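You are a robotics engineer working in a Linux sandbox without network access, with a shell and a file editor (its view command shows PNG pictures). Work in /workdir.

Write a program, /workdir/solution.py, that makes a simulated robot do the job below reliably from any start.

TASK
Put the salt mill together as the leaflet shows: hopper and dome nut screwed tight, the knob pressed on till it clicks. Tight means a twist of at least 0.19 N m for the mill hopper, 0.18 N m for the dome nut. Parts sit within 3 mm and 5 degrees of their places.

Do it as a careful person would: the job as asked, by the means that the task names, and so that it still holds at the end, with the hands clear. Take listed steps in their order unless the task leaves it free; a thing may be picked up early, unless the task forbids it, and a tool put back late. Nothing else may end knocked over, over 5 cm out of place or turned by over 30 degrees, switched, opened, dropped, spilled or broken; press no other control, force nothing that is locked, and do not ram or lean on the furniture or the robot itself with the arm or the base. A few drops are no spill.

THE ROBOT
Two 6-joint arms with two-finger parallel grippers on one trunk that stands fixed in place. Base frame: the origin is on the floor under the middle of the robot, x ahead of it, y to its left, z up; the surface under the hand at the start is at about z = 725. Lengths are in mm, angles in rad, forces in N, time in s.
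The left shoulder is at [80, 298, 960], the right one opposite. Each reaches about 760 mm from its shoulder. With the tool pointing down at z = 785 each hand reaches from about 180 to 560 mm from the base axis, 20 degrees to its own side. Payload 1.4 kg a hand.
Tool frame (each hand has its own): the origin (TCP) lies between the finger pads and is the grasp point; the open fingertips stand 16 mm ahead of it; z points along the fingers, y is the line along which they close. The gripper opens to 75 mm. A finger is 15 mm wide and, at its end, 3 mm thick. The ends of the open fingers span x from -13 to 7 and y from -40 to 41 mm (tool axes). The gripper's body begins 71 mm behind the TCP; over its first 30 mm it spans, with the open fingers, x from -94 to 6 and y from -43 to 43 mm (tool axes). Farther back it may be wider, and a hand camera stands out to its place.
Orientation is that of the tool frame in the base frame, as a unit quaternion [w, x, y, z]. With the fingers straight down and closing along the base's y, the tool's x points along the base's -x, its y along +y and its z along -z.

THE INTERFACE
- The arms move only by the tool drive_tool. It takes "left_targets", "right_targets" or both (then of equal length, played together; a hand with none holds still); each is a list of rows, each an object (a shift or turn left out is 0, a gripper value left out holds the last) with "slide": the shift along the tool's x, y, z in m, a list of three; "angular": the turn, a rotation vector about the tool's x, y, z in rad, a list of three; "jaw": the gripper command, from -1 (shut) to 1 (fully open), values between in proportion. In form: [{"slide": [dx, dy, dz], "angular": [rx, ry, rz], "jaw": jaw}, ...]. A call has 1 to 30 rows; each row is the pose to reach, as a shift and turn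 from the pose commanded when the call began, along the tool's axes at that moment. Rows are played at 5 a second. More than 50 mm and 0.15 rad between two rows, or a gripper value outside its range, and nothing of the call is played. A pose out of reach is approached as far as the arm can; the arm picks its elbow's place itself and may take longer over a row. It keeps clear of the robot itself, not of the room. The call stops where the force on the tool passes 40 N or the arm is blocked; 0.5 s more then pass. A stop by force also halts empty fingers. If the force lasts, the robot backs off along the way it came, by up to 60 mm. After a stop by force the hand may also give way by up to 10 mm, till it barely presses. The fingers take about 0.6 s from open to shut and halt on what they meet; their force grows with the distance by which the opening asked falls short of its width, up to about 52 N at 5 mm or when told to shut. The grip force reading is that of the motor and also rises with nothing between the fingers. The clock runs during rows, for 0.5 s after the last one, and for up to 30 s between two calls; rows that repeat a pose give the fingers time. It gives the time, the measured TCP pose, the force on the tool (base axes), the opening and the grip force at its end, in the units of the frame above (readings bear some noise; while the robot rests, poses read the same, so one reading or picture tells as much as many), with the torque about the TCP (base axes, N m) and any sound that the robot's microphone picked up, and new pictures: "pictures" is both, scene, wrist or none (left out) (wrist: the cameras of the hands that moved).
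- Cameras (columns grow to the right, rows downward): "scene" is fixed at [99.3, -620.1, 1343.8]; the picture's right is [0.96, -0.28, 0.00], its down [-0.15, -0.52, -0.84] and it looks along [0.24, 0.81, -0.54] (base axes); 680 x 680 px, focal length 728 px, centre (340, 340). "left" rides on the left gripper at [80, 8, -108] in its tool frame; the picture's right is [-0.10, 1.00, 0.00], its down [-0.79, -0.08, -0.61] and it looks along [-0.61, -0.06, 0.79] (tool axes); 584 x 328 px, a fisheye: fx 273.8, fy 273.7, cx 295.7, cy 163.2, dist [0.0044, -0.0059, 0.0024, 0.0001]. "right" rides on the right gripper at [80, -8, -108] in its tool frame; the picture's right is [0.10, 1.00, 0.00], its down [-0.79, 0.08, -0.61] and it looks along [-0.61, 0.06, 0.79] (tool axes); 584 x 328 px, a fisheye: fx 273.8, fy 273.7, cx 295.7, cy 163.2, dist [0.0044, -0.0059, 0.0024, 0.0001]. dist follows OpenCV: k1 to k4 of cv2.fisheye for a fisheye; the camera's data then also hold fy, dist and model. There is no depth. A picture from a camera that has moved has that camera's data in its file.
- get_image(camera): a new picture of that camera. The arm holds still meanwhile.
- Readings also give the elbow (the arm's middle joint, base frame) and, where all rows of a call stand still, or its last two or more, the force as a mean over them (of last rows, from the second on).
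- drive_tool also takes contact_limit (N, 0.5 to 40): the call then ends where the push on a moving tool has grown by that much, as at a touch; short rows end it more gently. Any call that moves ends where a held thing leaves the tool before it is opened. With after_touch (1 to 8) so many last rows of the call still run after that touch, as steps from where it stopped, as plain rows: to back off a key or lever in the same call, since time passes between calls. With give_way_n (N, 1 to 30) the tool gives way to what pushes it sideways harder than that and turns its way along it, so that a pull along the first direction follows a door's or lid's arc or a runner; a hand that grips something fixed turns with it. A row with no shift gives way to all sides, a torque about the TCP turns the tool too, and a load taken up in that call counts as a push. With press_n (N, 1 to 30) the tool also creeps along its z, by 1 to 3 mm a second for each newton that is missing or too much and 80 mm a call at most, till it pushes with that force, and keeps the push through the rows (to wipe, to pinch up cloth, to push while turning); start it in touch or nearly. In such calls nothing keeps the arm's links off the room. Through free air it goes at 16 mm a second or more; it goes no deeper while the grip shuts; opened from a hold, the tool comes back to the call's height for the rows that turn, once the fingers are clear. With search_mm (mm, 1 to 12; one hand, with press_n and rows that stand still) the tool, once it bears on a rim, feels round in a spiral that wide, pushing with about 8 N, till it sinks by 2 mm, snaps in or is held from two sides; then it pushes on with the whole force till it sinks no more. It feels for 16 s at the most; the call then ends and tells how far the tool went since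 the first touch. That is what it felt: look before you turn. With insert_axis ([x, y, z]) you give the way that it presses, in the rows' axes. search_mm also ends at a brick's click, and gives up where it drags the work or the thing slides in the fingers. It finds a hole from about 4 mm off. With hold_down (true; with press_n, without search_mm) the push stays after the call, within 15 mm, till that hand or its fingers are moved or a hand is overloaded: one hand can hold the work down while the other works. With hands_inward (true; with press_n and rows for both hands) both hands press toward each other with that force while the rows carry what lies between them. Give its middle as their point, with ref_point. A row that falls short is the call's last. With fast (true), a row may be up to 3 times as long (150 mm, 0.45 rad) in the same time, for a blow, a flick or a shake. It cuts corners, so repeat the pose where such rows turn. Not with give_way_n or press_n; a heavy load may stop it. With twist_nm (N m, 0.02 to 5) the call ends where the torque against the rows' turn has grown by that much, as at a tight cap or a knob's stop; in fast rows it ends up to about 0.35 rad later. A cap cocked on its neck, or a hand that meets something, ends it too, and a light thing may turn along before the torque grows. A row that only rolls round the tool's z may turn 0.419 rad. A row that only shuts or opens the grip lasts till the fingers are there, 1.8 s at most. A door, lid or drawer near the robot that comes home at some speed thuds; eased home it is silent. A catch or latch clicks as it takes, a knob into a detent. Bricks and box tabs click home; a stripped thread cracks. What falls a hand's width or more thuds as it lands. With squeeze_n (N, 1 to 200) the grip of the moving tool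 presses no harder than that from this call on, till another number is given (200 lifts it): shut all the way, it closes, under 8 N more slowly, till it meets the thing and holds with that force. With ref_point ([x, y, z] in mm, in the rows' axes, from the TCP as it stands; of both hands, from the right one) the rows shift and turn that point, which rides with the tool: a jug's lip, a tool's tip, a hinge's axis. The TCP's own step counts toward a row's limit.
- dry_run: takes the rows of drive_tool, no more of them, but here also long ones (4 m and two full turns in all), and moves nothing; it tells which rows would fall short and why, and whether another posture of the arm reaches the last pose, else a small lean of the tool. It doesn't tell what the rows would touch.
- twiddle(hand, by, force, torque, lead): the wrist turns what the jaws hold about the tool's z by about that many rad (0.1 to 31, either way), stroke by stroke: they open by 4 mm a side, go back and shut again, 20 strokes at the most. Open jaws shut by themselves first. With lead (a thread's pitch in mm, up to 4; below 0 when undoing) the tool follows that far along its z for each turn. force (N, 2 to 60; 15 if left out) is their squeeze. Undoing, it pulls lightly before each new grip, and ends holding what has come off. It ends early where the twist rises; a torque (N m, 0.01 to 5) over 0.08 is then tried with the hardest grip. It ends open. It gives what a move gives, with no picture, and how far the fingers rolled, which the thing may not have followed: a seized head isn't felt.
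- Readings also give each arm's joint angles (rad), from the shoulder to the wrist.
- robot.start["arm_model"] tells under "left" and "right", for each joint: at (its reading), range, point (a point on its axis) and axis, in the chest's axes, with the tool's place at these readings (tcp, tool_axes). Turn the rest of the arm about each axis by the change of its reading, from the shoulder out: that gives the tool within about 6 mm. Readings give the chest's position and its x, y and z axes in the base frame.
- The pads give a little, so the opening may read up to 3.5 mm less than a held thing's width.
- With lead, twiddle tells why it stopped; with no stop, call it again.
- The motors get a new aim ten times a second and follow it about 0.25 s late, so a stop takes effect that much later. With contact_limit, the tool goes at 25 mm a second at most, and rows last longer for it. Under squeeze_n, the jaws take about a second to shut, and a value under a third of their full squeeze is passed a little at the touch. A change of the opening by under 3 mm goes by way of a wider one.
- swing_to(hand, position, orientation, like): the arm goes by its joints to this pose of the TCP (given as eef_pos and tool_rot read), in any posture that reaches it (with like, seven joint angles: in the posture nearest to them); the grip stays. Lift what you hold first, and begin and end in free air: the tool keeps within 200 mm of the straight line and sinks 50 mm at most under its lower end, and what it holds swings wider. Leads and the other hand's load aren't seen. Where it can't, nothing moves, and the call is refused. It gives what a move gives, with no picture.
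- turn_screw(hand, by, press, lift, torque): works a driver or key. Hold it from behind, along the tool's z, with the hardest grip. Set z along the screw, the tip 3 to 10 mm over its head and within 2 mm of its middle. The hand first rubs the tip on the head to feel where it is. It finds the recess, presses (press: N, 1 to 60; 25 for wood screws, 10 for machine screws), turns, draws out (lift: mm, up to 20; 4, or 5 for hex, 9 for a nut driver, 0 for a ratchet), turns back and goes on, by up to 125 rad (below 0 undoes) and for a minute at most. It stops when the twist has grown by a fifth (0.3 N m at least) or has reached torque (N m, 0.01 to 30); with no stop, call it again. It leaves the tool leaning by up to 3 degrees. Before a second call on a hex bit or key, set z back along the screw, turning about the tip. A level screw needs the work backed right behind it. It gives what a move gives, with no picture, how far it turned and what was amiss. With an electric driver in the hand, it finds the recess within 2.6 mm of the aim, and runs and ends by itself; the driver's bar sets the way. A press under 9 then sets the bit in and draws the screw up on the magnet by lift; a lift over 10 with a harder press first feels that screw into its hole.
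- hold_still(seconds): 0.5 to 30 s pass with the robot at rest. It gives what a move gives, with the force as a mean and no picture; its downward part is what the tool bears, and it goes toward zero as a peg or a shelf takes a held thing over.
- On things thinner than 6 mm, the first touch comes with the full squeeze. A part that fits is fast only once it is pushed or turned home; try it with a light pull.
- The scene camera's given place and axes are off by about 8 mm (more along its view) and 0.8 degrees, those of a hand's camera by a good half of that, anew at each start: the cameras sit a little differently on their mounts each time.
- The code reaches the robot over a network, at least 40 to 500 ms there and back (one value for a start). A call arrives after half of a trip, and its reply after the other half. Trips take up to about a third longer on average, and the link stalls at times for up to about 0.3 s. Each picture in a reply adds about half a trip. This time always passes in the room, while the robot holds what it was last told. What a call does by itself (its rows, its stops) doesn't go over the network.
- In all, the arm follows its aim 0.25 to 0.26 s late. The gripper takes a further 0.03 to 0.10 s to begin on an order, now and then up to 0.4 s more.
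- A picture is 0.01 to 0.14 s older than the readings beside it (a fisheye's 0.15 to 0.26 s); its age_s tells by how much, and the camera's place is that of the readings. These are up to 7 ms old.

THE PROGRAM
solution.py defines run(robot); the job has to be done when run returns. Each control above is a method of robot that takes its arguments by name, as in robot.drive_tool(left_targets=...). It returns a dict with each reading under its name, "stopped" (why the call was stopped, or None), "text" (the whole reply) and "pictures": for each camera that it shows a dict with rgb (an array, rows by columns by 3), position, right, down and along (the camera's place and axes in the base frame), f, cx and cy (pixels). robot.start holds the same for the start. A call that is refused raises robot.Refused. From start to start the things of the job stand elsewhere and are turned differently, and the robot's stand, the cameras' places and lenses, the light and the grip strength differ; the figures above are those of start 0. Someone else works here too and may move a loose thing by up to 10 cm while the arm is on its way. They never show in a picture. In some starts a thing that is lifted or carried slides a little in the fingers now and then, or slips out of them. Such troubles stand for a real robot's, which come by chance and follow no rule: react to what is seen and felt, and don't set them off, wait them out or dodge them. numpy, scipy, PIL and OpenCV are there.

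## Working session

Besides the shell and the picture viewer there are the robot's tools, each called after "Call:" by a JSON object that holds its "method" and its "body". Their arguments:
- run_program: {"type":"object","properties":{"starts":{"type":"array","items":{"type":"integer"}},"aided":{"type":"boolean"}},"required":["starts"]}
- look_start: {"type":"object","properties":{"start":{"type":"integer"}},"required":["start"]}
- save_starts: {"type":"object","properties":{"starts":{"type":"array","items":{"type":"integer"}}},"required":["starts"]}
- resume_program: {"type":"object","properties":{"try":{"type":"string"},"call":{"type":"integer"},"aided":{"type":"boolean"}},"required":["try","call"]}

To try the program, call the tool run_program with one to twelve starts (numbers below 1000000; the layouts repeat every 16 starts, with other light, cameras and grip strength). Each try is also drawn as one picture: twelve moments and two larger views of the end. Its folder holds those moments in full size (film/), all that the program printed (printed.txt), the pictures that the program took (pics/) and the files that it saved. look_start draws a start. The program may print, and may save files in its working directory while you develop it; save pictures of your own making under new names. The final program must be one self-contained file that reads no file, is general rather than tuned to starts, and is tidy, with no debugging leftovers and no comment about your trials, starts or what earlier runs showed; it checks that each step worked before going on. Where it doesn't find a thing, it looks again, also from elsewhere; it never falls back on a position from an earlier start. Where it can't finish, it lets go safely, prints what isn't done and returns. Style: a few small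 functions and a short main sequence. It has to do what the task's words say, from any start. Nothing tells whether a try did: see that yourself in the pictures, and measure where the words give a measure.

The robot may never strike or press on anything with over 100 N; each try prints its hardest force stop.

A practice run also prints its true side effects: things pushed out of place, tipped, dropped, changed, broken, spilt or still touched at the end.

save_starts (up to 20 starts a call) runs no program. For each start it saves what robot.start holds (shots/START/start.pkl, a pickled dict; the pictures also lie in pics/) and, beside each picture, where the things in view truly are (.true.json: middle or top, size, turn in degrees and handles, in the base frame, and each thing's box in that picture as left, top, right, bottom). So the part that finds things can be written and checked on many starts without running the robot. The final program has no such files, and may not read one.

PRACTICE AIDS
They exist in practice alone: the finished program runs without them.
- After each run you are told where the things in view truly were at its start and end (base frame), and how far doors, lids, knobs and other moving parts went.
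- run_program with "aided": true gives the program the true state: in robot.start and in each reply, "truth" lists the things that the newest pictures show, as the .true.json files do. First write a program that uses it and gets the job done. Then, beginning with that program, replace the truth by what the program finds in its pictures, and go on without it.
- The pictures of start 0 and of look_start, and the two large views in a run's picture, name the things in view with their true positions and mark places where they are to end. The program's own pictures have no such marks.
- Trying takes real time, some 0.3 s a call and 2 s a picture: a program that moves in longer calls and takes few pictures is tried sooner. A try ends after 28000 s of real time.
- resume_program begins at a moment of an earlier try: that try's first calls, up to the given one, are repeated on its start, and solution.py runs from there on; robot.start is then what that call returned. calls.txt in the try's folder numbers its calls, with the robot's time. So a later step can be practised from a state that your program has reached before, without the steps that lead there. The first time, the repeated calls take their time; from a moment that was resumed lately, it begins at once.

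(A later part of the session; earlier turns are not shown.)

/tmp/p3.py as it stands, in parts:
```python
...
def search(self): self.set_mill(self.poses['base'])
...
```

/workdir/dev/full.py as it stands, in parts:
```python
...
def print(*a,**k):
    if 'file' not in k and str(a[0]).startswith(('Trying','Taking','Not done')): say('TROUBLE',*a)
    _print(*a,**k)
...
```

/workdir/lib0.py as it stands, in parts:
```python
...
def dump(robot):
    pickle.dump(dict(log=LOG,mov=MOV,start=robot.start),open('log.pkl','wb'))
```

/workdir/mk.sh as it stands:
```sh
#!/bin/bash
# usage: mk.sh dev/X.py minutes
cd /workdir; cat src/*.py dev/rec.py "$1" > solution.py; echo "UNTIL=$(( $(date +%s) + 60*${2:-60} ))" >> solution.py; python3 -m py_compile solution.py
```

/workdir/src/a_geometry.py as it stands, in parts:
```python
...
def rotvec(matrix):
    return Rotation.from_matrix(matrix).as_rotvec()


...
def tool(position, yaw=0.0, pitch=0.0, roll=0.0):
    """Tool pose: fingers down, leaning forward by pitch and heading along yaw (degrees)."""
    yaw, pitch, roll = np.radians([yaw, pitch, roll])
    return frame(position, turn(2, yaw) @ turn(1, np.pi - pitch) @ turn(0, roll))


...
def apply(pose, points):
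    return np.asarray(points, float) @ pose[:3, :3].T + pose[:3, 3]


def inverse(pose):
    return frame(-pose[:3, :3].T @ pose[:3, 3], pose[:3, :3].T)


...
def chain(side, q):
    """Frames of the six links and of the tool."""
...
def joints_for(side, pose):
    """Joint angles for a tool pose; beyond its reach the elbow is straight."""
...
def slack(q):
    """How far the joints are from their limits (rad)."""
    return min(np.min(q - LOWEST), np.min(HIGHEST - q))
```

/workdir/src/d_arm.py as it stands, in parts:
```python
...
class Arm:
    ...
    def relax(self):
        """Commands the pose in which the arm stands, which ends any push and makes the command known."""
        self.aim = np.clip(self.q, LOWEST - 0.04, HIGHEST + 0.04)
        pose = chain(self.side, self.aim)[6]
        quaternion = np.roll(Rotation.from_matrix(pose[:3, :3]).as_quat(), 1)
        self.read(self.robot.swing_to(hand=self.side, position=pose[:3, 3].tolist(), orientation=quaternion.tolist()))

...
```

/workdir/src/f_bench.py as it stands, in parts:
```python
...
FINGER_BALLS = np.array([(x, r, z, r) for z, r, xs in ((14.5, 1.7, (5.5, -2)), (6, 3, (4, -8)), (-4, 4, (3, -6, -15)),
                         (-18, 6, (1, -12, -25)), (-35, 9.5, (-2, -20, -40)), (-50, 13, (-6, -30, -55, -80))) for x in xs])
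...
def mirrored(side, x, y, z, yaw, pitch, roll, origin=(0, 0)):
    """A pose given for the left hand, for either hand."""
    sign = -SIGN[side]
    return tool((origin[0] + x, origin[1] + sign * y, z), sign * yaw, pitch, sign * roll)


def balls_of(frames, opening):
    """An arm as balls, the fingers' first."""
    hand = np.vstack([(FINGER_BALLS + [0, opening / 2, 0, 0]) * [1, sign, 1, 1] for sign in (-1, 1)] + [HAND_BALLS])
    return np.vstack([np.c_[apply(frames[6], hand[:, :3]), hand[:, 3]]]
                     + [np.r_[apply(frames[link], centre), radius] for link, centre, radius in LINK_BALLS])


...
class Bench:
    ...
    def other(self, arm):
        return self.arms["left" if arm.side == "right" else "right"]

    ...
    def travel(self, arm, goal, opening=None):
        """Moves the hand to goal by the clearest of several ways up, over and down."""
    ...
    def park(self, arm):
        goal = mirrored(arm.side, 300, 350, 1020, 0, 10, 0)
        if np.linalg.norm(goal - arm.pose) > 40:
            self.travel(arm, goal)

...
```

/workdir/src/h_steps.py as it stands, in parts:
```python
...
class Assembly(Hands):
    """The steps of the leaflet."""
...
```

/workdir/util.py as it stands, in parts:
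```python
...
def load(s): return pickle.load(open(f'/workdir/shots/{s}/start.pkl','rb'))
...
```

```bash
cd /workdir && cat src/h_steps.py
```

```text
# ---------------------------------------------------------------- putting the mill together

# For each stacked part, heights of its foot over the base's: where it can catch on the way down, and where it sits.
Fit = namedtuple("Fit", "ledges seat")
FITS = {
    "burr ring": Fit((82,), 72),
    "spindle": Fit((82, 72), 62),
    "hopper": Fit((82.5,), 78),
    "lid": Fit((183, 171, 150, 127), 121),
    "collar": Fit((183, 171), 150),
    "crank": Fit((183, 171), 159),
    "dome nut": Fit((182.7,), 177),
    "knob": Fit((177,), 164),
}
SEARCH = [np.zeros(3)] * 3 + [radius * turn(2, radius + np.radians(angle))[0]
                              for radius in (0.7, 1.5, 1.0, 2.2) for angle in (0, 180, 60, 240, 120, 300)]

# For each screwed part: the height at which the fingers turn it and their squeeze, the degrees of a row when it runs free and
# of a step when it is tightened, its turns and its final seat.
Thread = namedtuple("Thread", "height squeeze row step turns seat")
THREADS = {"hopper": Thread(114, 8, 6, 2, 2.3, 72), "dome nut": Thread(177, 13, 7.5, 4, 6.7, 171)}
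TIGHT_AT_WRIST, TIGHT_AT_CRANK = 0.38, 0.25

DRAWER_HOME = frame((-5.6, 0, 11.5))
CORRIDOR = Shape(box((-175, -58), (-52, 52), (0, 100)))
ELBOW_ROOM = Shape(box((-95, 80), (-85, 85), (0, 100)))
MILL_WEIGHT, CRANK_LENGTH, CRANK_HEADING = 11.0, 70, -np.pi / 2


class Assembly(Hands):
    """The steps of the leaflet."""

    def on_base(self, pose):
        return inverse(self.poses["base"]) @ pose

    def height_of(self, pose):
        return pose[2, 3] - self.poses["base"][2, 3]

    def swung(self, pose, angle):
        """A pose turned about the mill's axis."""
        return self.poses["base"] @ upright((0, 0, 0), angle) @ self.on_base(pose)

    def watch(self, arm, hands, point):
        """Puts the other camera where it sees a point from the side, clear of arm with its hand at any of hands."""
        watcher, options = self.other(arm), []
        busy = np.vstack([balls_of(arm.frames(arm.joints_at(hand)), arm.opening + 16) for hand in hands])
        for away, bearing, rise, aside, pitch in product((185, 215, 250, 290), range(-110, 111, 15), (0.2, 0.45), (-42, -28, 28, 42), (15, 32, 50)):
            pose = tool((0, 0, 0), bearing + aside, pitch)
            eye = point + turn(2, np.radians(bearing)) @ [-away, 0, away * rise]
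            pose[:3, 3] = eye - apply(pose, camera_mount(watcher.side)[:3, 3])
            sight = (point - eye) @ (pose @ camera_mount(watcher.side))[:3, :3]
            across = abs(np.sin(np.radians(bearing - tool_angles(hands[0])[0])))
            if -0.45 < sight[1] / sight[2] < (0.25 if abs(aside) > 30 else 0.0):
                options.append((np.hypot(1, rise) * away / (across + 0.05), eye, pose))
        for _, eye, pose in sorted(options, key=lambda option: option[0]):
            if (slack(watcher.joints_at(pose)) > 0.12 and self.clearance(watcher, [pose], 0, self.things(), busy)[0] > 15
                    and distance_to(hand_shapes(hands[0], arm.opening), np.linspace(eye, point, 20)[:-5]).min() > 0):
                self.travel(watcher, pose, 0)
                return [watcher]
        return []

    def locate_mill(self, views):
        """Measures the mill in the first view, and brings the other views into line with that."""
        self.set_mill(self.poses["base"])
        steady = [name for name in self.built if name not in ("crank", "knob")]
        if not any(self.measure(steady, views[:1], shift, 0.7, spin=spin, along=self.built, least=least)
                   for shift, spin, least in ((2, 0.015, 0.33), (5, 0.06, 0.22))):
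            raise Trouble("the mill is not where it stood")
        mill = [(SHAPES[name], self.poses[name]) for name in steady]
        for view in views[1:]:
            motion, quality = fit(mill, [view], np.r_[2, 2, 2, 0, 0, 0], self.loads(), self.poses["base"][:3, 3])
            self.note("watcher", [], motion[:3, 3], quality, view.support)
            if quality > 0.2:
                view.pose = inverse(motion) @ view.pose

    def set_crank(self, yaw):
        self.built["crank"] = upright(FITS["crank"].seat * UP, yaw)
        if "knob" in self.built:
            self.built["knob"] = self.built["crank"] @ frame((CRANK_LENGTH, 0, FITS["knob"].seat - FITS["crank"].seat))
        self.poses.update({name: self.poses["base"] @ self.built[name] for name in ("crank", "knob") if name in self.built})

    def locate_crank(self, views):
        """Finds the crank on the mill, beginning at the heading that it had; returns its heading from the base's."""
        names, before = [name for name in ("crank", "knob") if name in self.built], heading(self.built["crank"])
        for offset in sorted(np.radians(np.arange(-180, 180, 7.5)), key=abs):
            self.set_crank(before + offset)
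            if self.measure(names, views, 0.7, 0.7, 0.012, 0.06, least=0.42 if offset else 0.35):
                self.built.update({name: self.on_base(self.poses[name]) for name in names})
                return heading(self.built["crank"])
        self.set_crank(before)
        raise Trouble("the crank is not seen on the mill")

    # The drawer and the base

    def insert_drawer(self):
        """Slides the drawer half-way in; held askew, it enters with one corner and is then guided by that side."""
        corridor = [(CORRIDOR, self.poses["base"])]
        self.clear(corridor, ("base", "drawer"))
        arm, _ = self.fetch("drawer", [self.poses["base"] @ frame((-100, 0, 10))], 45, corridor)
        rear = lambda x, y, z, yaw: self.poses["base"] @ upright((x, y, z), yaw) @ frame((-39, 0, 0)) @ inverse(arm.grip)
        reached = lambda: apply(self.on_base(arm.pose @ arm.grip), (39, 0, 0))
        for side in (1, -1, 1, -1):
            self.travel(arm, rear(-75, 0, 55, 0))
            self.sight_in(arm, [arm])
            arm.go(rear(-55, -4 * side, 20, -0.14 * side), 8)
            arm.settle(rear(-54, -4 * side, 11.3, -0.14 * side), apply(arm.grip, (39, 0, 0)), 1.5, 3, 6, 6)
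            arm.dip(reached()[2] - 9)
            self.note("rear", ["drawer"], reached())
            way = [arm.pose] + [rear(x, y * side, 10, yaw * side) for x, y, yaw in
                                ((-43, -4, -0.14), (-42, 4, -0.14), (-34, 3, -0.07), (-25, 0, 0))]
            arm.follow([pose for a, b in zip(way, way[1:]) for pose in between(a, b, 2.5)], force=-UP)
            self.note("rear", ["drawer"], reached())
            if reached()[0] > -37:
                arm.go(rear(-2, 0, 10.5, 0), 4)
                self.note("rear", ["drawer"], reached())
            if reached()[0] > -18:
                self.let_go(arm, 45)
                self.built["drawer"] = frame((self.on_base(self.poses["drawer"])[0, 3], 0, DRAWER_HOME[2, 3]))
                return
            arm.go(rear(-70, 0, 13, 0), 5)
        raise Trouble("the drawer does not enter its bay")

    def drawer_gap(self, arm):
        """How far the drawer stands out, by sight."""
        views = [self.look(arm)]
        self.set_mill(self.poses["base"])
        if not self.measure(["base"], views, 2, 0.5, spin=0.02, along=self.built):
            raise Trouble("the mill is not where it stood")
        fits = [fit([(SHAPES["drawer"], self.poses["drawer"] @ frame((shift, 0, 0)))], views, np.r_[4, 0.3, 0.6, 0, 0.02, 0.003],
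                    self.things("drawer"), self.poses["drawer"][:3, 3], self.poses["base"][:3, :3]) + (shift,) for shift in (0, -10, -20)]
        motion, quality, shift = max(fits, key=lambda found: found[1])
        self.poses["drawer"] = motion @ self.poses["drawer"] @ frame((shift, 0, 0))
        self.note("drawer", ["drawer"], views, motion, quality)
        gap = max(0, DRAWER_HOME[0, 3] - self.on_base(self.poses["drawer"])[0, 3])
        self.built["drawer"] = DRAWER_HOME @ frame((-gap * (gap > 1.2), 0, 0))
        return gap

    def shut_drawer(self):
        """Pushes the drawer home by its knob."""
        behind = lambda gap, up=0: self.poses["base"] @ DRAWER_HOME @ tool((-67 - gap, 0, 19 + up), 0, 32) @ frame(-FINGERTIP)
        gap = DRAWER_HOME[0, 3] - self.built["drawer"][0, 3]
        arm = max(self.arms.values(), key=lambda arm: slack(arm.joints_at(behind(gap + 14))))
        self.park(self.other(arm))
        for _ in range(3):
            self.travel(arm, behind(gap + 14, 40), 60)
            gap = self.drawer_gap(arm)
            if gap < 1.2:
                return
            arm.jaws(0)
            arm.go(behind(gap + 12), 10)
            arm.go(behind(6), 5)
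            arm.go(behind(-2), 2, force=self.poses["base"][:3, 0] * 1.5)
            self.note("pushed", ["drawer"], (inverse(behind(0)) @ arm.pose)[:3, 3])
            self.built["drawer"], gap = DRAWER_HOME, 0
            self.set_mill(self.poses["base"])
            arm.go(behind(14), 6)
        raise Trouble("the drawer does not go home")

    def draw_near(self):
        """Slides the base, with most of its weight on the hand, to where both arms can work above it."""
        start, options = self.poses["base"], []
        for x, y in product(min(self.origin[0] - 40, 455) - np.array([0, 15]), range(-30, 46, 15)):
            way = [upright(spot) for spot in np.linspace(start[:3, 3], (x, y, TABLE), 6)]
            zone = [(ELBOW_ROOM, pose) for pose in way[1:]]
            names = self.standing_in(zone, self.built)
            options.append((len(names) + 50 * ("spindle rest" in names) + abs(y - 15) / 30 + np.linalg.norm(way[-1] - start) / 100, zone))
        zone = min(options, key=lambda option: option[0])[1]
        self.clear(zone, [*self.built, "spindle rest", "spindle"])
        goal = zone[-1][1]
        choice = self.choose("base", self.poses["base"], [goal])
        self.pick("base", choice)
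        arm, hand, lead = choice.arm, choice.arm.pose, np.zeros(3)
        for share in (0.25, 0.5, 0.75, 1):
            arm.drive([arm.readings_at(hand) + arm.lead(arm.q, share * MILL_WEIGHT * UP)] * 2)
        for _ in range(3):
            arm.go(moved(goal, lead) @ inverse(arm.grip), 6, force=MILL_WEIGHT * UP)
            miss = (goal - arm.pose @ arm.grip)[:3, 3] * [1, 1, 0]
            self.note("slid", ["base"], miss, tilt(arm.pose @ arm.grip), (arm.pose @ arm.grip)[2, 3])
            lead = np.clip(lead + miss, -30, 30)
            if np.linalg.norm(miss) < 8:
                break
        rest = arm.readings_at(upright((*(arm.pose @ arm.grip)[:2, 3], TABLE), heading(arm.pose @ arm.grip)) @ inverse(arm.grip))
        arm.drive(list(np.linspace(arm.aim, rest, 9)[1:]) + [rest])
        self.let_go(arm, 45)
        self.locate_mill([self.look(arm)])
        if np.linalg.norm((self.poses["base"] - goal)[:3, 3]) > 25:
            raise Trouble("the base does not slide")

    # Stacking parts on the axis

    def place(self, name, height):
        """Where a part's foot is in line with its place, at a height over the base's foot."""
        anchor = self.poses["base"] if "spindle" not in self.built or name == "hopper" else self.poses["spindle"]
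        start = apply(self.poses["crank"], (CRANK_LENGTH, 0, 15)) if name == "knob" else anchor[:3, 3]
        return start + anchor[:3, 2] * (self.poses["base"][2, 3] + height - start[2])

    def sight_in(self, arm, eyes):
        """Measures the mill, its spindle and the held part in new pictures."""
        views = [self.look(eye) for eye in eyes]
        self.locate_mill(views)
        if arm.held == "knob":
            self.locate_crank(views)
        elif "hopper" in self.built:
            self.measure(["spindle"], views, 0.4, 0.3, 0.012 if "lid" in self.built else 0.004, along=list(self.built)[6:])
        if not grips(arm, arm.held) or not self.measure_grip(arm, views):
            raise Trouble(f"the {arm.held} is not seen in the hand")

    def offer(self, name, yaws=ANY, sweep=(0,)):
        """Fetches a part and holds it over its place; returns the arm, the hand's pose by height, and the arms that look on."""
        ledges, seat = FITS[name]
        over = 20 + max(self.height_of(self.poses[part]) + SHAPES[part].high[2] for part in self.built)
        arm, goal = self.fetch(name, spun(upright(self.place(name, seat), heading(self.poses["base"])), yaws), over - seat,
                               [(ELBOW_ROOM, self.poses["base"])], sweep)
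        hand = lambda height, yaw=sweep[0]: upright(self.place(name, height), heading(goal) + np.radians(yaw)) @ inverse(arm.grip)
        self.travel(arm, hand(over))
        hands = [hand(height, yaw) for height in (over, ledges[0], seat) for yaw in sweep]
        eyes = [arm] + self.watch(arm, hands, self.place(name, ledges[0] - 10))
        self.note("offer", [name], [tool_angles(eye.pose) for eye in eyes], SIGN[arm.side])
        self.sight_in(arm, eyes)
        return arm, hand, eyes

    def pass_ledge(self, arm, hand, ledge, eyes, sweep=(0,)):
        """Lines the held part up over a ledge and dips it past; where it catches, it tries again a little aside or turned."""
        height = lambda: self.height_of(arm.pose @ arm.grip)
        if height() < ledge - 4:
            return
        if height() > ledge + 9:
            arm.go(hand(ledge + 7), 6)
        for count, offset in enumerate(SEARCH):
            yaw, further = sweep[count % len(sweep)], sweep[(count + 1) % len(sweep)]
            arm.settle(moved(hand(ledge, yaw), offset), arm.grip[:3, 3], gap=3, tries=8)
            if count % 3 == 0:
                self.sight_in(arm, eyes)
                arm.settle(moved(hand(ledge, yaw), offset), arm.grip[:3, 3], gap=3)
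            self.note("over", [arm.held], ledge, offset, ((arm.pose - hand(ledge)) @ arm.grip)[:3, 3])
            arm.dip(9)
            self.note("dipped", [arm.held, "spindle"], ((arm.pose - hand(ledge)) @ arm.grip)[:3, 3])
            if height() > ledge - 2.5:
                if further == yaw:
                    arm.dip(7)
                else:
                    arm.follow([hand(ledge - 3 - 3 * share, yaw + share * (further - yaw)) for share in np.linspace(0, 1, 13)[1:]])
                self.note("again", [arm.held, "spindle"], ((arm.pose - hand(ledge)) @ arm.grip)[:3, 3])
            if height() < ledge - 2.5:
                return
            arm.dip(-3)
        raise Trouble(f"the {arm.held} catches on its way down")

    def lower(self, arm, seat):
        """Lowers the held part straight down to its seat."""
        hand, short = arm.pose, lambda: self.height_of(arm.pose @ arm.grip) - seat
        depth = short()
        for _ in range(4):
            before = short()
            arm.go(moved(hand, (max(before - 14, -3) - depth) * UP), 3)
            self.note("lowered", [arm.held], short(), (arm.pose - hand)[:2, 3])
            if short() < 1 or short() > before - 1:
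                break

    def leave(self, arm, eyes):
        """Lets go of a part on the mill and makes sure that it sits there."""
        name = self.let_go(arm, 25)
        self.poses[name] = upright(self.place(name, FITS[name].seat), heading(self.poses[name]))
        views = [self.look(eye) for eye in eyes]
        self.locate_mill(views)
        seen = self.measure([name], views, 1, 3, 0.05)
        self.note("height", [name], self.height_of(self.poses[name]))
        if seen and self.height_of(self.poses[name]) > FITS[name].seat + 3.5:
            raise Trouble(f"the {name} does not sit")
        self.built[name] = upright(FITS[name].seat * UP, heading(self.on_base(self.poses[name])))

    def stack(self, name, yaws=ANY, sweep=(0,)):
        """Puts a part on the mill's axis."""
        ledges, seat = FITS[name]
        arm, hand, eyes = self.offer(name, yaws, sweep)
        for ledge in ledges + ledges[-1:]:
            self.pass_ledge(arm, hand, ledge, eyes, sweep)
            if ledge == ledges[-1]:
                self.lower(arm, seat)
                self.sight_in(arm, eyes)
                if self.height_of(arm.pose @ arm.grip) < min(seat + 6, (seat + ledge) / 2):
                    return self.leave(arm, eyes)
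        raise Trouble(f"the {name} does not go down")

    # Screwing

    def strokes(self, name, helper):
        """An arm, its poses round a part on the mill's axis by heading, and the first and last heading of a stroke."""
        options, offsets = [], np.arange(-70, 71, 5)
        theirs = helper and balls_of(helper.frames(helper.joints), 0)
        for arm, pitch in product([arm for arm in self.arms.values() if arm is not helper], (15, 20, 25, 30)):
            hand = lambda yaw, rise=0, pitch=pitch: (tool(apply(self.poses["base"], (THREADS[name].height + rise) * UP), yaw, pitch + rise / 5)
                                                     @ frame(-FINGERTIP))
            ahead = np.degrees(np.arctan2(*(self.poses["base"][:3, 3] - shoulder(arm.side))[1::-1]))
            poses = [hand(ahead + offset) for offset in offsets]
            free = self.clearance(arm, poses, GRIPS[name].width + 16, self.things(name, "crank", "spindle"), theirs) > 0
            free &= [slack(arm.joints_at(pose)) > 0.05 for pose in poses]
            span = [np.abs(offsets)[~free & (sign * offsets >= 0)].min(initial=75) - 5 for sign in (-1, 1)]
            options.append((sum(span) - 2 * pitch - 99 * (min(span) < 10), arm, hand, ahead + span[1], ahead - span[0]))
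        _, arm, hand, first, last = max(options, key=lambda option: option[0])
        if first - last < 30:
            raise Trouble(f"there is no room to turn the {name}")
        return arm, hand, first, last

    def tighten(self, name, arm, start, span, tightness):
        """Turns a part on in small steps with the hardest grip; tells if it has got tight."""
        arm.settle(start, FINGERTIP, 1.2, 2, tries=6)
        arm.jaws(0, squeeze_n=200)
        hand, step = arm.pose, THREADS[name].step
        if not grips(arm, name) or (hand - start)[2, 3] < -4:
            return False
        for angle in np.arange(step, span, step):
            arm.follow([self.swung(hand, np.radians(part - angle)) for part in (step / 2, 0)], rest=0)
            self.note("torque", [name, "spindle", "base"], tightness(arm), arm.twist(), (arm.aim - arm.q) * 1000)
            if tightness(arm) > 1:
                return True
            if angle > 6 * step and tightness(arm) < 0.3:
                break
        return False

    def screw(self, name, tightness, helper=None):
        """Runs a part down its thread with light strokes, then tightens it. tightness gives the share of the torque wanted."""
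        thread, opening = THREADS[name], GRIPS[name].width + 16
        arm, hand, first, last = self.strokes(name, helper)
        self.note("strokes", [name], first, last, tool_angles(hand(0)), SIGN[arm.side])
        if not helper:
            self.park(self.other(arm))
        middle, span = (first + last) / 2, min(first - last, 25 * thread.step)
        arc = lambda start, end, step, rise: [hand(yaw, rise) for yaw in np.linspace(start, end, int(abs(end - start) / step) + 2)[1:]]
        self.travel(arm, hand(middle, 38), opening)
        self.locate_mill([self.look(arm)])
        arm.go(hand(middle), 6)
        turns, firm, tight = 0, False, False
        while not tight and turns < thread.turns + 2.5:
            turns += (first - last) / 360
            arm.follow(arc(tool_angles(arm.pose)[0], middle + span / 2 if firm else first, 7.5, 1), opening, rest=0)
            if firm:
                tight = self.tighten(name, arm, hand(middle + span / 2), span, tightness)
                firm = tightness(arm) > 0.4 or turns > thread.turns + 1
                self.ease(arm, opening)
                continue
            arm.settle(hand(first), FINGERTIP, 2.5, 3, tries=2)
            try:
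                arm.follow(arc(first, last, thread.row, 0), 0, -UP, 0, squeeze_n=thread.squeeze, twist_nm=0.2)
                firm = turns > thread.turns or (helper and tightness(arm) > 0.45)
            except Trouble:
                firm = True
            self.note("stroke", [name, "spindle", "crank"], turns, arm.opening, tightness(arm), (arm.pose - hand(last))[:3, 3])
        arm.follow(arc(tool_angles(arm.pose)[0], middle, 7.5, 1) + between(hand(middle), hand(middle, 38), 10), opening)
        if not tight:
            raise Trouble(f"the {name} does not get tight")
        self.check_screwed(name, arm)

    def check_screwed(self, name, arm):
        """Makes sure that a tight part has gone all the way down."""
        self.built[name] = frame(THREADS[name].seat * UP)
        views = [self.look(arm)]
        self.locate_mill(views)
        if self.measure([name], views, 0.6, 2, 0.01) and self.height_of(self.poses[name]) > THREADS[name].seat + 4:
            raise Trouble(f"the {name} is stuck above its seat")

    def screw_hopper(self):
        self.screw("hopper", lambda arm: arm.twist() / TIGHT_AT_WRIST)

    def screw_nut(self):
        """The spindle would turn with the nut, so the right hand's shut fingers stand in the crank's way and feel the torque."""
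        helper = self.arms["right"]
        stop = lambda back, up=0: self.poses["base"] @ tool((8, -55, 161 + up), 74, 79) @ frame(-FINGERTIP - (0, 0, back))
        self.park(self.other(helper))
        self.travel(helper, stop(36, 15), 0)
        self.locate_mill([self.look(helper)])
        helper.go(stop(36), 8)
        helper.go(stop(0), 5)
        helper.settle(stop(0), FINGERTIP, 1.5, 2, tries=4)
        helper.drive([helper.q] * 2)

        def tightness(arm):
            helper.read(arm.reply)
            force = STIFFNESS[4] * (helper.aim - helper.q + FRICTION)[4] / (LINKS[6] + FINGERTIP)[2]
            self.note("stop", [], self.height_of(helper.pose @ frame(FINGERTIP)))
            return max(force * (CRANK_LENGTH - 8) / TIGHT_AT_CRANK, arm.twist() / (1.5 * TIGHT_AT_WRIST))

        self.screw("dome nut", tightness, helper)
        helper.go(stop(40) @ frame((0, 12, 0)), 6)
        self.set_crank(np.radians(-85))
        views = [self.look(self.other(helper))]
        self.locate_mill(views)
        self.locate_crank(views)

    # The knob

    def press_knob(self):
        """Sets the knob on the crank's pin and presses no harder than it needs to click."""
        arm, hand, eyes = self.offer("knob")
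        arm.heard = ""
        self.pass_ledge(arm, hand, FITS["knob"].ledges[0], eyes)
        self.lower(arm, FITS["knob"].seat)
        rest = arm.readings_at(arm.pose)
        for force in range(4, 29, 3):
            self.note("press", ["knob", "crank", "lid"], force, self.height_of(arm.pose @ arm.grip))
            if "snap" in arm.heard or "click" in arm.heard:
                self.built["knob"] = self.on_base(arm.pose @ arm.grip)
                return self.swing_crank(arm)
            if self.height_of(arm.pose @ arm.grip) < FITS["knob"].seat - 14:
                break
            lead = arm.lead(rest, -force * UP)
            arm.drive([rest + lead + np.clip(lead, -FRICTION, FRICTION)] * 2)
        raise Trouble("the knob does not click")

    def swing_crank(self, arm):
        """With the knob in the hand, brings the crank level and toward the heading that the leaflet shows; then lets go."""
        knob = self.on_base(arm.pose @ arm.grip)
        yaw = np.arctan2(knob[1, 3], knob[0, 3])
        angle = np.clip(wrap(CRANK_HEADING - yaw), -0.5, 0.5)
        self.set_crank(yaw)
        level = moved(arm.pose, (self.poses["knob"] - arm.pose @ arm.grip)[:3, 3])
        arm.follow([self.swung(level, part) for part in np.linspace(0, angle, int(abs(angle) / 0.04) + 2)])
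        arm.settle(self.swung(level, angle), arm.grip[:3, 3], 1.5, 2.5, tries=3)
        self.note("swung", ["knob", "crank", "spindle", "lid"], angle)
        self.let_go(arm, 40)
        self.set_crank(yaw + angle)

    def aim_crank(self):
        """Makes sure that the knob is on and that the crank points as in the leaflet."""
        for _ in range(9):
            miss = wrap(CRANK_HEADING - heading(self.built["crank"]))
            choice = self.choose("knob", self.poses["knob"], [self.swung(self.poses["knob"], np.clip(miss, -0.5, 0.5))])
            arm = min(self.arms.values(), key=lambda arm: np.linalg.norm((arm.pose - self.poses["knob"])[:3, 3]))
            if np.linalg.norm((arm.pose - self.poses["knob"])[:3, 3]) > 90 and choice.arm:
                arm = choice.arm
                self.park(self.other(arm))
                self.travel(arm, moved(self.poses["knob"] @ choice.grasp, 40 * UP), 50)
            views = [self.look(arm)]
            self.locate_mill(views)
            if abs(wrap(CRANK_HEADING - self.locate_crank(views))) < 0.055:
                return
            self.pick("knob", choice)
            self.swing_crank(choice.arm)
        raise Trouble("the crank does not point the right way")

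    # Trouble

    def free_hands(self):
        """Lets go of the mill, and stands a part that is still held on the table; the spindle, which cannot stand, is kept."""
        for arm in self.arms.values():
            arm.relax()
            if arm.held:
                arm.jaws(0)
                arm.held = arm.held if arm.opening > GRIPS[arm.held].width / 2 else None
            if arm.held in self.built:
                self.let_go(arm, 40)
                self.set_mill(self.poses["base"])
            elif not arm.held and 5 < arm.opening < 70:
                self.ease(arm, arm.opening + 12)
                arm.rise(35)
        for arm in self.arms.values():
            part = arm.held and arm.pose @ arm.grip
            if arm.held and np.linalg.norm((part - self.poses["base"])[:2, 3]) < 20:
                arm.rise(max(0, 25 + 175 * ("spindle" in self.built) - self.height_of(part)), 3)
            if arm.held not in (None, "spindle"):
                self.park(self.other(arm))
                spots = self.free_spots(arm.held, part, [(ELBOW_ROOM, self.poses["base"]), (CORRIDOR, self.poses["base"])])
                self.put_down(arm, self.handiest(arm, sum(spots, [])))
```

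```bash
cd /workdir && ls runs | tail -30 && ls runs/021_start24 | head -40 && du -sh runs && df -h . | tail -1 && cat core.py | head -120
```

```text
009_start6
009_start9
010_start0
010_start1
010_start2
010_start3
011_start3
012_start3
013_start3
014_start3
015_start3
015_start5
016_start3
016_start5
017_start3
018_start3
019_start3
020_start3
021_start16
021_start17
021_start18
021_start19
021_start20
021_start21
021_start22
021_start23
021_start24
021_start25
021_start26
021_start27
calls.txt
ck_1115.key
ck_1115.pkl
ck_1148.key
ck_1148.pkl
ck_115.key
ck_115.pkl
ck_1150.key
ck_1150.pkl
ck_1210.key
ck_1210.pkl
ck_151.key
ck_151.pkl
ck_193.key
ck_193.pkl
ck_51.key
ck_51.pkl
ck_518.key
ck_518.pkl
ck_556.key
ck_556.pkl
ck_591.key
ck_591.pkl
ck_667.key
ck_667.pkl
ck_727.key
ck_727.pkl
ck_779.key
ck_779.pkl
ck_810.key
ck_810.pkl
ck_97.key
ck_97.pkl
film
film.png
log.pkl
pics
printed.txt
solution.py
trace.txt
2.3G	runs
/dev/vda        252G  4.2G   77G   6% /
from util import *
import time,sys,glob
exec(''.join(open(f).read() for f in sorted(glob.glob('/workdir/src/[a-y]_*.py'))))
np.set_printoptions(precision=2,suppress=True,linewidth=200)
def draw(v,pts_list,z,box=None,col=(0,255,0),gamma=1.0):
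    u0,v0,u1,v1=box or (0,0,584,328)
    im=cv2.warpAffine(v.rgb,np.array([[z,0,-z*u0],[0,z,-z*v0]],float),(int(z*(u1-u0)),int(z*(v1-v0))),flags=cv2.INTER_CUBIC)
    if gamma!=1: im=(255*(im/255)**gamma).astype(np.uint8)
    for P in pts_list:
        for p in (v.pixels(np.asarray(P,float))-[u0,v0])*z: cv2.circle(im,tuple(int(round(x*16)) for x in p),10,col,-1,cv2.LINE_AA,4)
    return im
def side_view(v,c,w,z0,z1,s=5,gamma=0.8):
    "rectify onto the vertical plane through c that faces the camera; grid in mm"
    d=unit(np.r_[c[:2]-v.pose[:2,3],0]); r=np.cross(d,UP)
    a,b=np.meshgrid(np.arange(-w*s,w*s)/s,z1-np.arange((z1-z0)*s)/s)
    P=np.r_[c[:2],0]+a[...,None]*r+b[...,None]*UP; uv=v.pixels(P).astype(np.float32)
    return (255*(cv2.remap(v.rgb,uv[...,0],uv[...,1],cv2.INTER_CUBIC)/255)**gamma).astype(np.uint8)
def top_view(v,c,w,s=5,yaw=0,gamma=0.8):
    a,b=np.meshgrid(np.arange(-w*s,w*s)/s,np.arange(-w*s,w*s)/s)
    P=apply(upright(c,yaw),np.stack([-b,-a,0*a],-1)); uv=v.pixels(P).astype(np.float32)
    return (255*(cv2.remap(v.rgb,uv[...,0],uv[...,1],cv2.INTER_CUBIC)/255)**gamma).astype(np.uint8)
def plane_view(v,o,ea,eb,a0,a1,b0,b1,s,gamma=0.8,tick=10,lines=False):
    a,b=np.meshgrid(a0+np.arange(int((a1-a0)*s))/s,b1-np.arange(int((b1-b0)*s))/s)
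    uv=v.pixels(np.asarray(o,float)+a[...,None]*np.asarray(ea)+b[...,None]*np.asarray(eb)).astype(np.float32)
    im=(255*(cv2.remap(v.rgb,uv[...,0],uv[...,1],cv2.INTER_CUBIC)/255)**gamma).astype(np.uint8)
    A=range(int(np.ceil(a0/tick))*tick,int(a1)+1,tick); B=range(int(np.ceil(b0/tick))*tick,int(b1)+1,tick)
    for x in A:
        for y in B: cv2.circle(im,(int(round((x-a0)*s)),int(round((b1-y)*s))),1,(0,255,0),-1)
        if x%(2*tick)==0: cv2.putText(im,str(x),(int((x-a0)*s)-8,12),0,0.38,(0,0,255))
    for y in B:
        if y%(2*tick)==0: cv2.putText(im,str(y),(2,int((b1-y)*s)+4),0,0.38,(0,0,255))
    return im
NAMES={'base':'salt mill base','drawer':'mill drawer','burr ring':'burr ring','spindle':'mill spindle','spindle rest':'spindle rest','hopper':'mill hopper','lid':'hopper lid','collar':'thrust collar','crank':'mill crank','dome nut':'dome nut','knob':'crank knob'}
def true_poses(T):
    out={}
    for n,k in NAMES.items():
        if k not in T: continue
        t=T[k]; yaw=np.radians(t['yaw']+(90 if n in('base','drawer') else 0))
        out[n]=upright([*t['centre'][:2],t['foot_top_z'][0]],yaw)@frame({'drawer':(12.5,0,0),'crank':(-32.5,0,0)}.get(n,(0,0,0)))
    return out
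def crop(v,shape,pose,others=(),n=200,gamma=0.8):
    P,px,_=outline([(shape,pose)],v,list(others))
    if not len(P): return np.zeros((n,n,3),np.uint8)
    c=(px.max(0)+px.min(0))/2; r=(px.max(0)-px.min(0)).max()/2*1.2+4
    return cv2.resize(draw(v,[P],n/2/r,(c[0]-r,c[1]-r,c[0]+r,c[1]+r),gamma=gamma),(n,n))
def log(run): return pickle.load(open(f'/workdir/runs/{run}/log.pkl','rb'))
def all_truth(D,upto=None):
    T={}
    for r in [D['start']]+[c[2] for c in D['calls'][:upto]]:
        for t in r.get('truth') or []: T[t['name']]=t
    return T
def views_of(D,tags):
    return [View(n['side'],D['calls'][n['call']-1][2]['pictures'][n['side']],n['opening'],n.get('lag',-np.sign(n['aim']-n['q'])*BACKLASH),np.eye(4)) for n in D['notes'] if n['tag'] in tags]
def entries(run):
    out=[]; f=open(f'/workdir/runs/{run}/log.pkl','rb')
    while True:
        try: out.append(pickle.load(f))
        except EOFError: return out
def fat(d):
    v=View.__new__(View); v.__dict__.update(d); v.tones=cv2.GaussianBlur(np.sqrt(v.rgb.astype(np.float32)+10),(0,0),0.6); v.free=v.free_of_hand(); return v
def show_fit(e,k=0,z=1.2,box=None,gamma=0.7,only=None):
    v=fat(e['views'][k]); th=[(SHAPES[n],e['motion']@p) for n,p in e['poses'].items()]
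    oth=[(SHAPES[n],p) for n,p in e['all'].items() if n not in e['poses']]
    P,px,_=outline(th,v,oth)
    if box=='auto' and len(P):
        c=(px.max(0)+px.min(0))/2; r=(px.max(0)-px.min(0)).max()/2*1.25+6; z0=z; z=z0/2/r
        return cv2.resize(draw(v,[P],z,(c[0]-r,c[1]-r,c[0]+r,c[1]+r),gamma=gamma),(z0,z0))
    if box=='auto': return np.zeros((z,z,3),np.uint8)
    return draw(v,[P],z,box,gamma=gamma)
def fits(run,tag=None): return [e for e in entries(run) if e['kind']=='fit' and tag in(None,e['tag'])]
def pics_of(run):
    "views rebuilt from a run's pictures"
    E=[e for e in entries(run) if e['kind']=='call']; out=[]; op={'left':75,'right':75}
    files=[f for f in sorted(glob.glob(f'/workdir/runs/{run}/pics/*.json')) if 'true' not in f and '/000_' not in f]
    for e in E:
        for s in op: op[s]=e['reply'].get(s+'_grip_width',op[s])
        if e['name']=='get_image':
            f=files[len(out)]; p=json.load(open(f)); p=p.get('camera',p) if isinstance(p.get('camera'),dict) else p; p['rgb']=np.ascontiguousarray(cv2.imread(f[:-4]+'png')[...,::-1])
            out.append((e['n'],e['kw']['camera'],p,op[e['kw']['camera']]))
    return out
def fake_arm(side):
    a=Arm.__new__(Arm); a.side=side; a.stand=np.eye(4); a.errors=USUAL_ERRORS; a.play=np.zeros(6); a.lag=np.zeros(6); a.held=None; a.sag=np.zeros(6); a.friction=FRICTION; a.opening=75; a.q=joints_for(side,mirrored(side,300,350,1020,0,10,0)); return a
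def fake_bench():
    b=Assembly.__new__(Assembly); b.arms={s:fake_arm(s) for s in SIGN}; b.poses={}; b.room=[(TRUNK,np.eye(4))]; b.built=['base']; b.note=lambda *a:None; return b
def survey_of(run):
    views=[View(s,p,op,np.zeros(6),np.eye(4)) for n,s,p,op in pics_of(run)[:22]]
    b=fake_bench(); b.find_base(views); b.origin=b.poses['base'][:2,3]
    return b,views
def load_ck(run,n):
    d=pickle.load(open(f'/workdir/runs/{run}/ck_{n}.pkl','rb')); b=fake_bench(); b.__dict__.update(d['bench']); b.sight=Sight.__new__(Sight); b.sight.__dict__.update(d['sight'])
    b.room=[(TRUNK,np.eye(4)),(SURROUNDINGS,frame((*b.origin,TABLE)))]
    for s,x in d['arms'].items(): b.arms[s].__dict__.update(x)
    return b
def qof(r,side): return joints_read(side,r)
def joint_log(run,aim0=None):
    "per call: n, side, aims (rows), q before, q after"
    aim=dict(aim0 or {}); q={}; out=[]
    for e in entries(run):
        if e['kind']!='call' or 'left_eef_pos' not in e['reply']: continue
        r=e['reply']; new={s:qof(r,s) for s in SIGN}
        if e['name']=='swing_to':
            s=e['kw']['hand']; aim[s]=joints_for(s,frame(e['kw']['position'],Rotation.from_quat(np.roll(e['kw']['orientation'],-1)).as_matrix()))
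        for s in SIGN:
            if e['name']=='drive_tool' and s+'_targets' in e['kw'] and s in aim:
                P=chain(s,aim[s])[6]; A=[joints_for(s,P@frame(np.array(w['slide'])*1000,rot(w['angular']))) for w in e['kw'][s+'_targets']]
                out.append(dict(n=e['n'],side=s,aim0=aim[s],aims=np.array(A),q0=q.get(s),q=new[s],t=r['time_s'],e=e)); aim[s]=A[-1]
        q=new
    return out
def edge_score(shape,sets,reach=2):
    "mean edge strength at the outline, slightly smoothed along the normal"
    tot=n=0
    for pose,views,others in sets:
        for v in views:
            P,px,nr=outline([(shape,pose)],v,others)
            if len(P):
                s=edge_strength(v,px,nr,reach); m=s.shape[1]//2
                tot+=(s[:,m]*0.5+(s[:,m-1]+s[:,m+1])*0.25-0.5*(s[:,0]+s[:,-1])).sum(); n+=len(P)
    return tot/max(n,1)
def tune(make,par,sets,spread,rounds=2,steps=(-2,-1.3,-.8,-.4,0,.4,.8,1.3,2),only=None):
    for r in range(rounds):
```

View /workdir/start0/pics/000_scene.png

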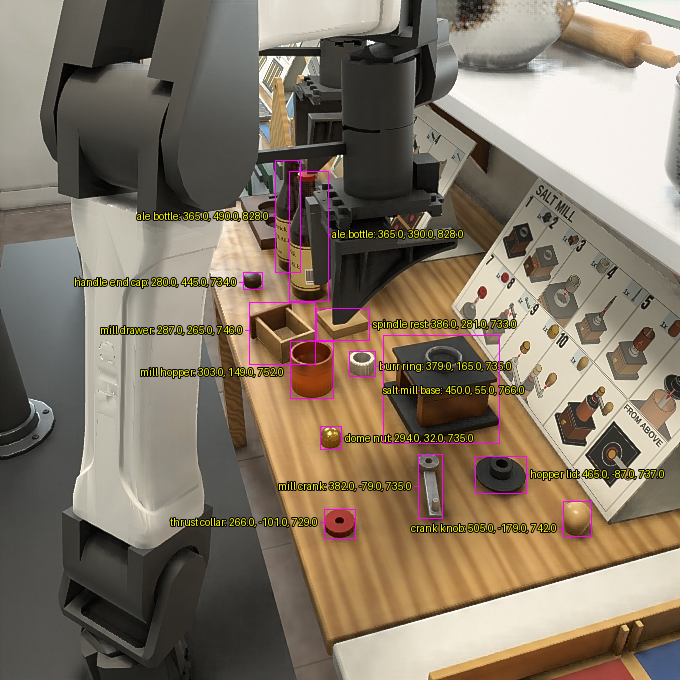

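```bash
cd /workdir && cat > dev/y1.py <<'EOF'
def main(robot):
    b=Assembly(robot); out=[]
    for side in ('left',):
        arm=b.arms[side]
        b.park(b.other(arm))
        b.travel(arm,mirrored(side,400,200,980,0,10,0))
        arm.relax()
        back=inverse(chain(side,arm.aim)[6])
        for y,z,yaw,pitch in product((-150,-75,0,75,150,225,300),(735,770,810,850,900),(-90,-45,0,45),(5,20,40)):
            poses=[tool((x,y,z),yaw,pitch) for x in np.linspace(400,168,30)]
            steps=[back@p for p in poses]
            rows=[{"slide": (s[:3, 3] / 1000).tolist(), "angular": rotvec(s[:3, :3]).tolist()} for s in steps]
            try: r=robot.robot.dry_run(**{side+'_targets':rows})
            except robot.Refused as e: r={'refused':str(e)}
            out.append((side,y,z,yaw,pitch,{k:v for k,v in r.items() if k not in('pictures','truth')}))
        pickle.dump(out,open('probe.pkl','wb'))
    print(out[40])
EOF
./mk.sh dev/y1.py 30
```

```text
(no output)
```

Call:
{"method": "run_program", "body": {"starts": [16], "aided": true}}

```text
start 16: the program ran to its end; ended at 37 s after 425 calls; force stops 0; side effects: none; picture: runs/022_start16/film.png
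truly, at the start (base frame, mm): mill drawer middle [287.0, 266.0, 746.0], turned -164.0 degrees; burr ring middle [379.0, 165.0, 735.0], turned -90.0 degrees; mill spindle middle [386.0, 281.0, 791.0], turned -80.0 degrees; hopper lid middle [465.0, -87.0, 737.0], turned -145.0 degrees; thrust collar middle [266.0, -101.0, 729.0], turned 71.0 degrees; mill crank middle [382.0, -79.0, 735.0], turned -107.0 degrees; mill hopper middle [303.0, 149.0, 752.0], turned 112.0 degrees; dome nut middle [294.0, 32.0, 735.0], turned -20.0 degrees; crank knob middle [506.0, -179.0, 742.0], turned -73.0 degrees; ale bottle middle [365.0, 390.0, 828.0], turned -104.0 degrees; spindle rest middle [386.0, 281.0, 733.0], turned -80.0 degrees; ale bottle middle [470.0, 390.0, 828.0], turned -95.0 degrees; salt mill base middle [450.0, 55.0, 766.0], turned -90.0 degrees; ale bottle middle [365.0, 490.0, 828.0], turned -82.0 degrees; handle end cap middle [280.0, 445.0, 734.0], turned -90.0 degrees; ale bottle middle [470.0, 490.0, 828.0], turned -70.0 degrees
truly, at the end (base frame, mm): mill drawer middle [287.0, 266.0, 746.0], turned -164.0 degrees; burr ring middle [379.0, 165.0, 735.0], turned -90.0 degrees; mill spindle middle [386.0, 281.0, 791.0], turned -80.0 degrees; hopper lid middle [465.0, -87.0, 737.0], turned -145.0 degrees; thrust collar middle [266.0, -101.0, 729.0], turned 71.0 degrees; mill crank middle [382.0, -79.0, 735.0], turned -107.0 degrees; mill hopper middle [303.0, 149.0, 752.0], turned 112.0 degrees; dome nut middle [294.0, 32.0, 735.0], turned -20.0 degrees; crank knob middle [506.0, -179.0, 742.0], turned -73.0 degrees; spindle rest middle [386.0, 281.0, 733.0], turned -80.0 degrees; ale bottle middle [365.0, 390.0, 828.0], turned -104.0 degrees;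 ale bottle middle [470.0, 390.0, 828.0], turned -95.0 degrees; salt mill base middle [450.0, 55.0, 766.0], turned -90.0 degrees; leaflet middle [634.0, 41.0, 830.0], turned -93.0 degrees; ale bottle middle [365.0, 490.0, 828.0], turned -82.0 degrees; ale bottle middle [470.0, 490.0, 828.0], turned -70.0 degrees
('left', -150, 850, -45, 20, {'stopped': None, 'text': "left hand would fall short: row 1, 27, 28, 29, 30 (row 1: the arm can't take that pose from this posture; short by 4.0 mm and 0.0 rad; no clear posture reaches the last pose from here)", 'left hand would fall short': "row 1, 27, 28, 29, 30 (row 1: the arm can't take that pose from this posture; short by 4.0 mm and 0.0 rad; no clear posture reaches the last pose from here)"})
[5 8s] END real 165 cpu 3
```

```bash
cd /workdir && cat > /tmp/pr.py <<'EOF'
from core import *
import re
out=pickle.load(open('/workdir/runs/022_start16/probe.pkl','rb'))
xs=np.linspace(400,168,30)
from collections import Counter
print(Counter(re.sub(r'[\d.]+','#',o[5].get('text',o[5].get('refused','')).split('(')[-1]) for o in out).most_common(12))
for side,y,z,yaw,pitch,r in out:
    t=r.get('text','')
    if 'body' in t or 'robot' in t:
        m=re.search(r'\(row (\d+): ([^;]*)',t); k=int(m.group(1))-1
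        p=tool((xs[k],y,z),yaw,pitch); q=joints_for(side,p)
        B=balls_of(chain(side,q),75); B=B[2*len(FINGER_BALLS):]
        i=(B[:,0]-B[:,3]).argmin()
        print(y,z,yaw,pitch,'row',k+1,'x %.0f'%xs[k],'slack %.2f'%slack(q),'cam',apply(p,(80,8,-108)).round(),'minball',B[i].round(),m.group(2)[:40])
EOF
PYTHONPATH=. python3 /tmp/pr.py | head -150
```

```text
Traceback (most recent call last):
  File "/tmp/pr.py", line 1, in <module>
    from core import *
  File "/workdir/core.py", line 1, in <module>
    from util import *
  File "/workdir/util.py", line 1, in <module>
    import pickle, json, numpy as np, cv2
ModuleNotFoundError: No module named 'cv2'
```

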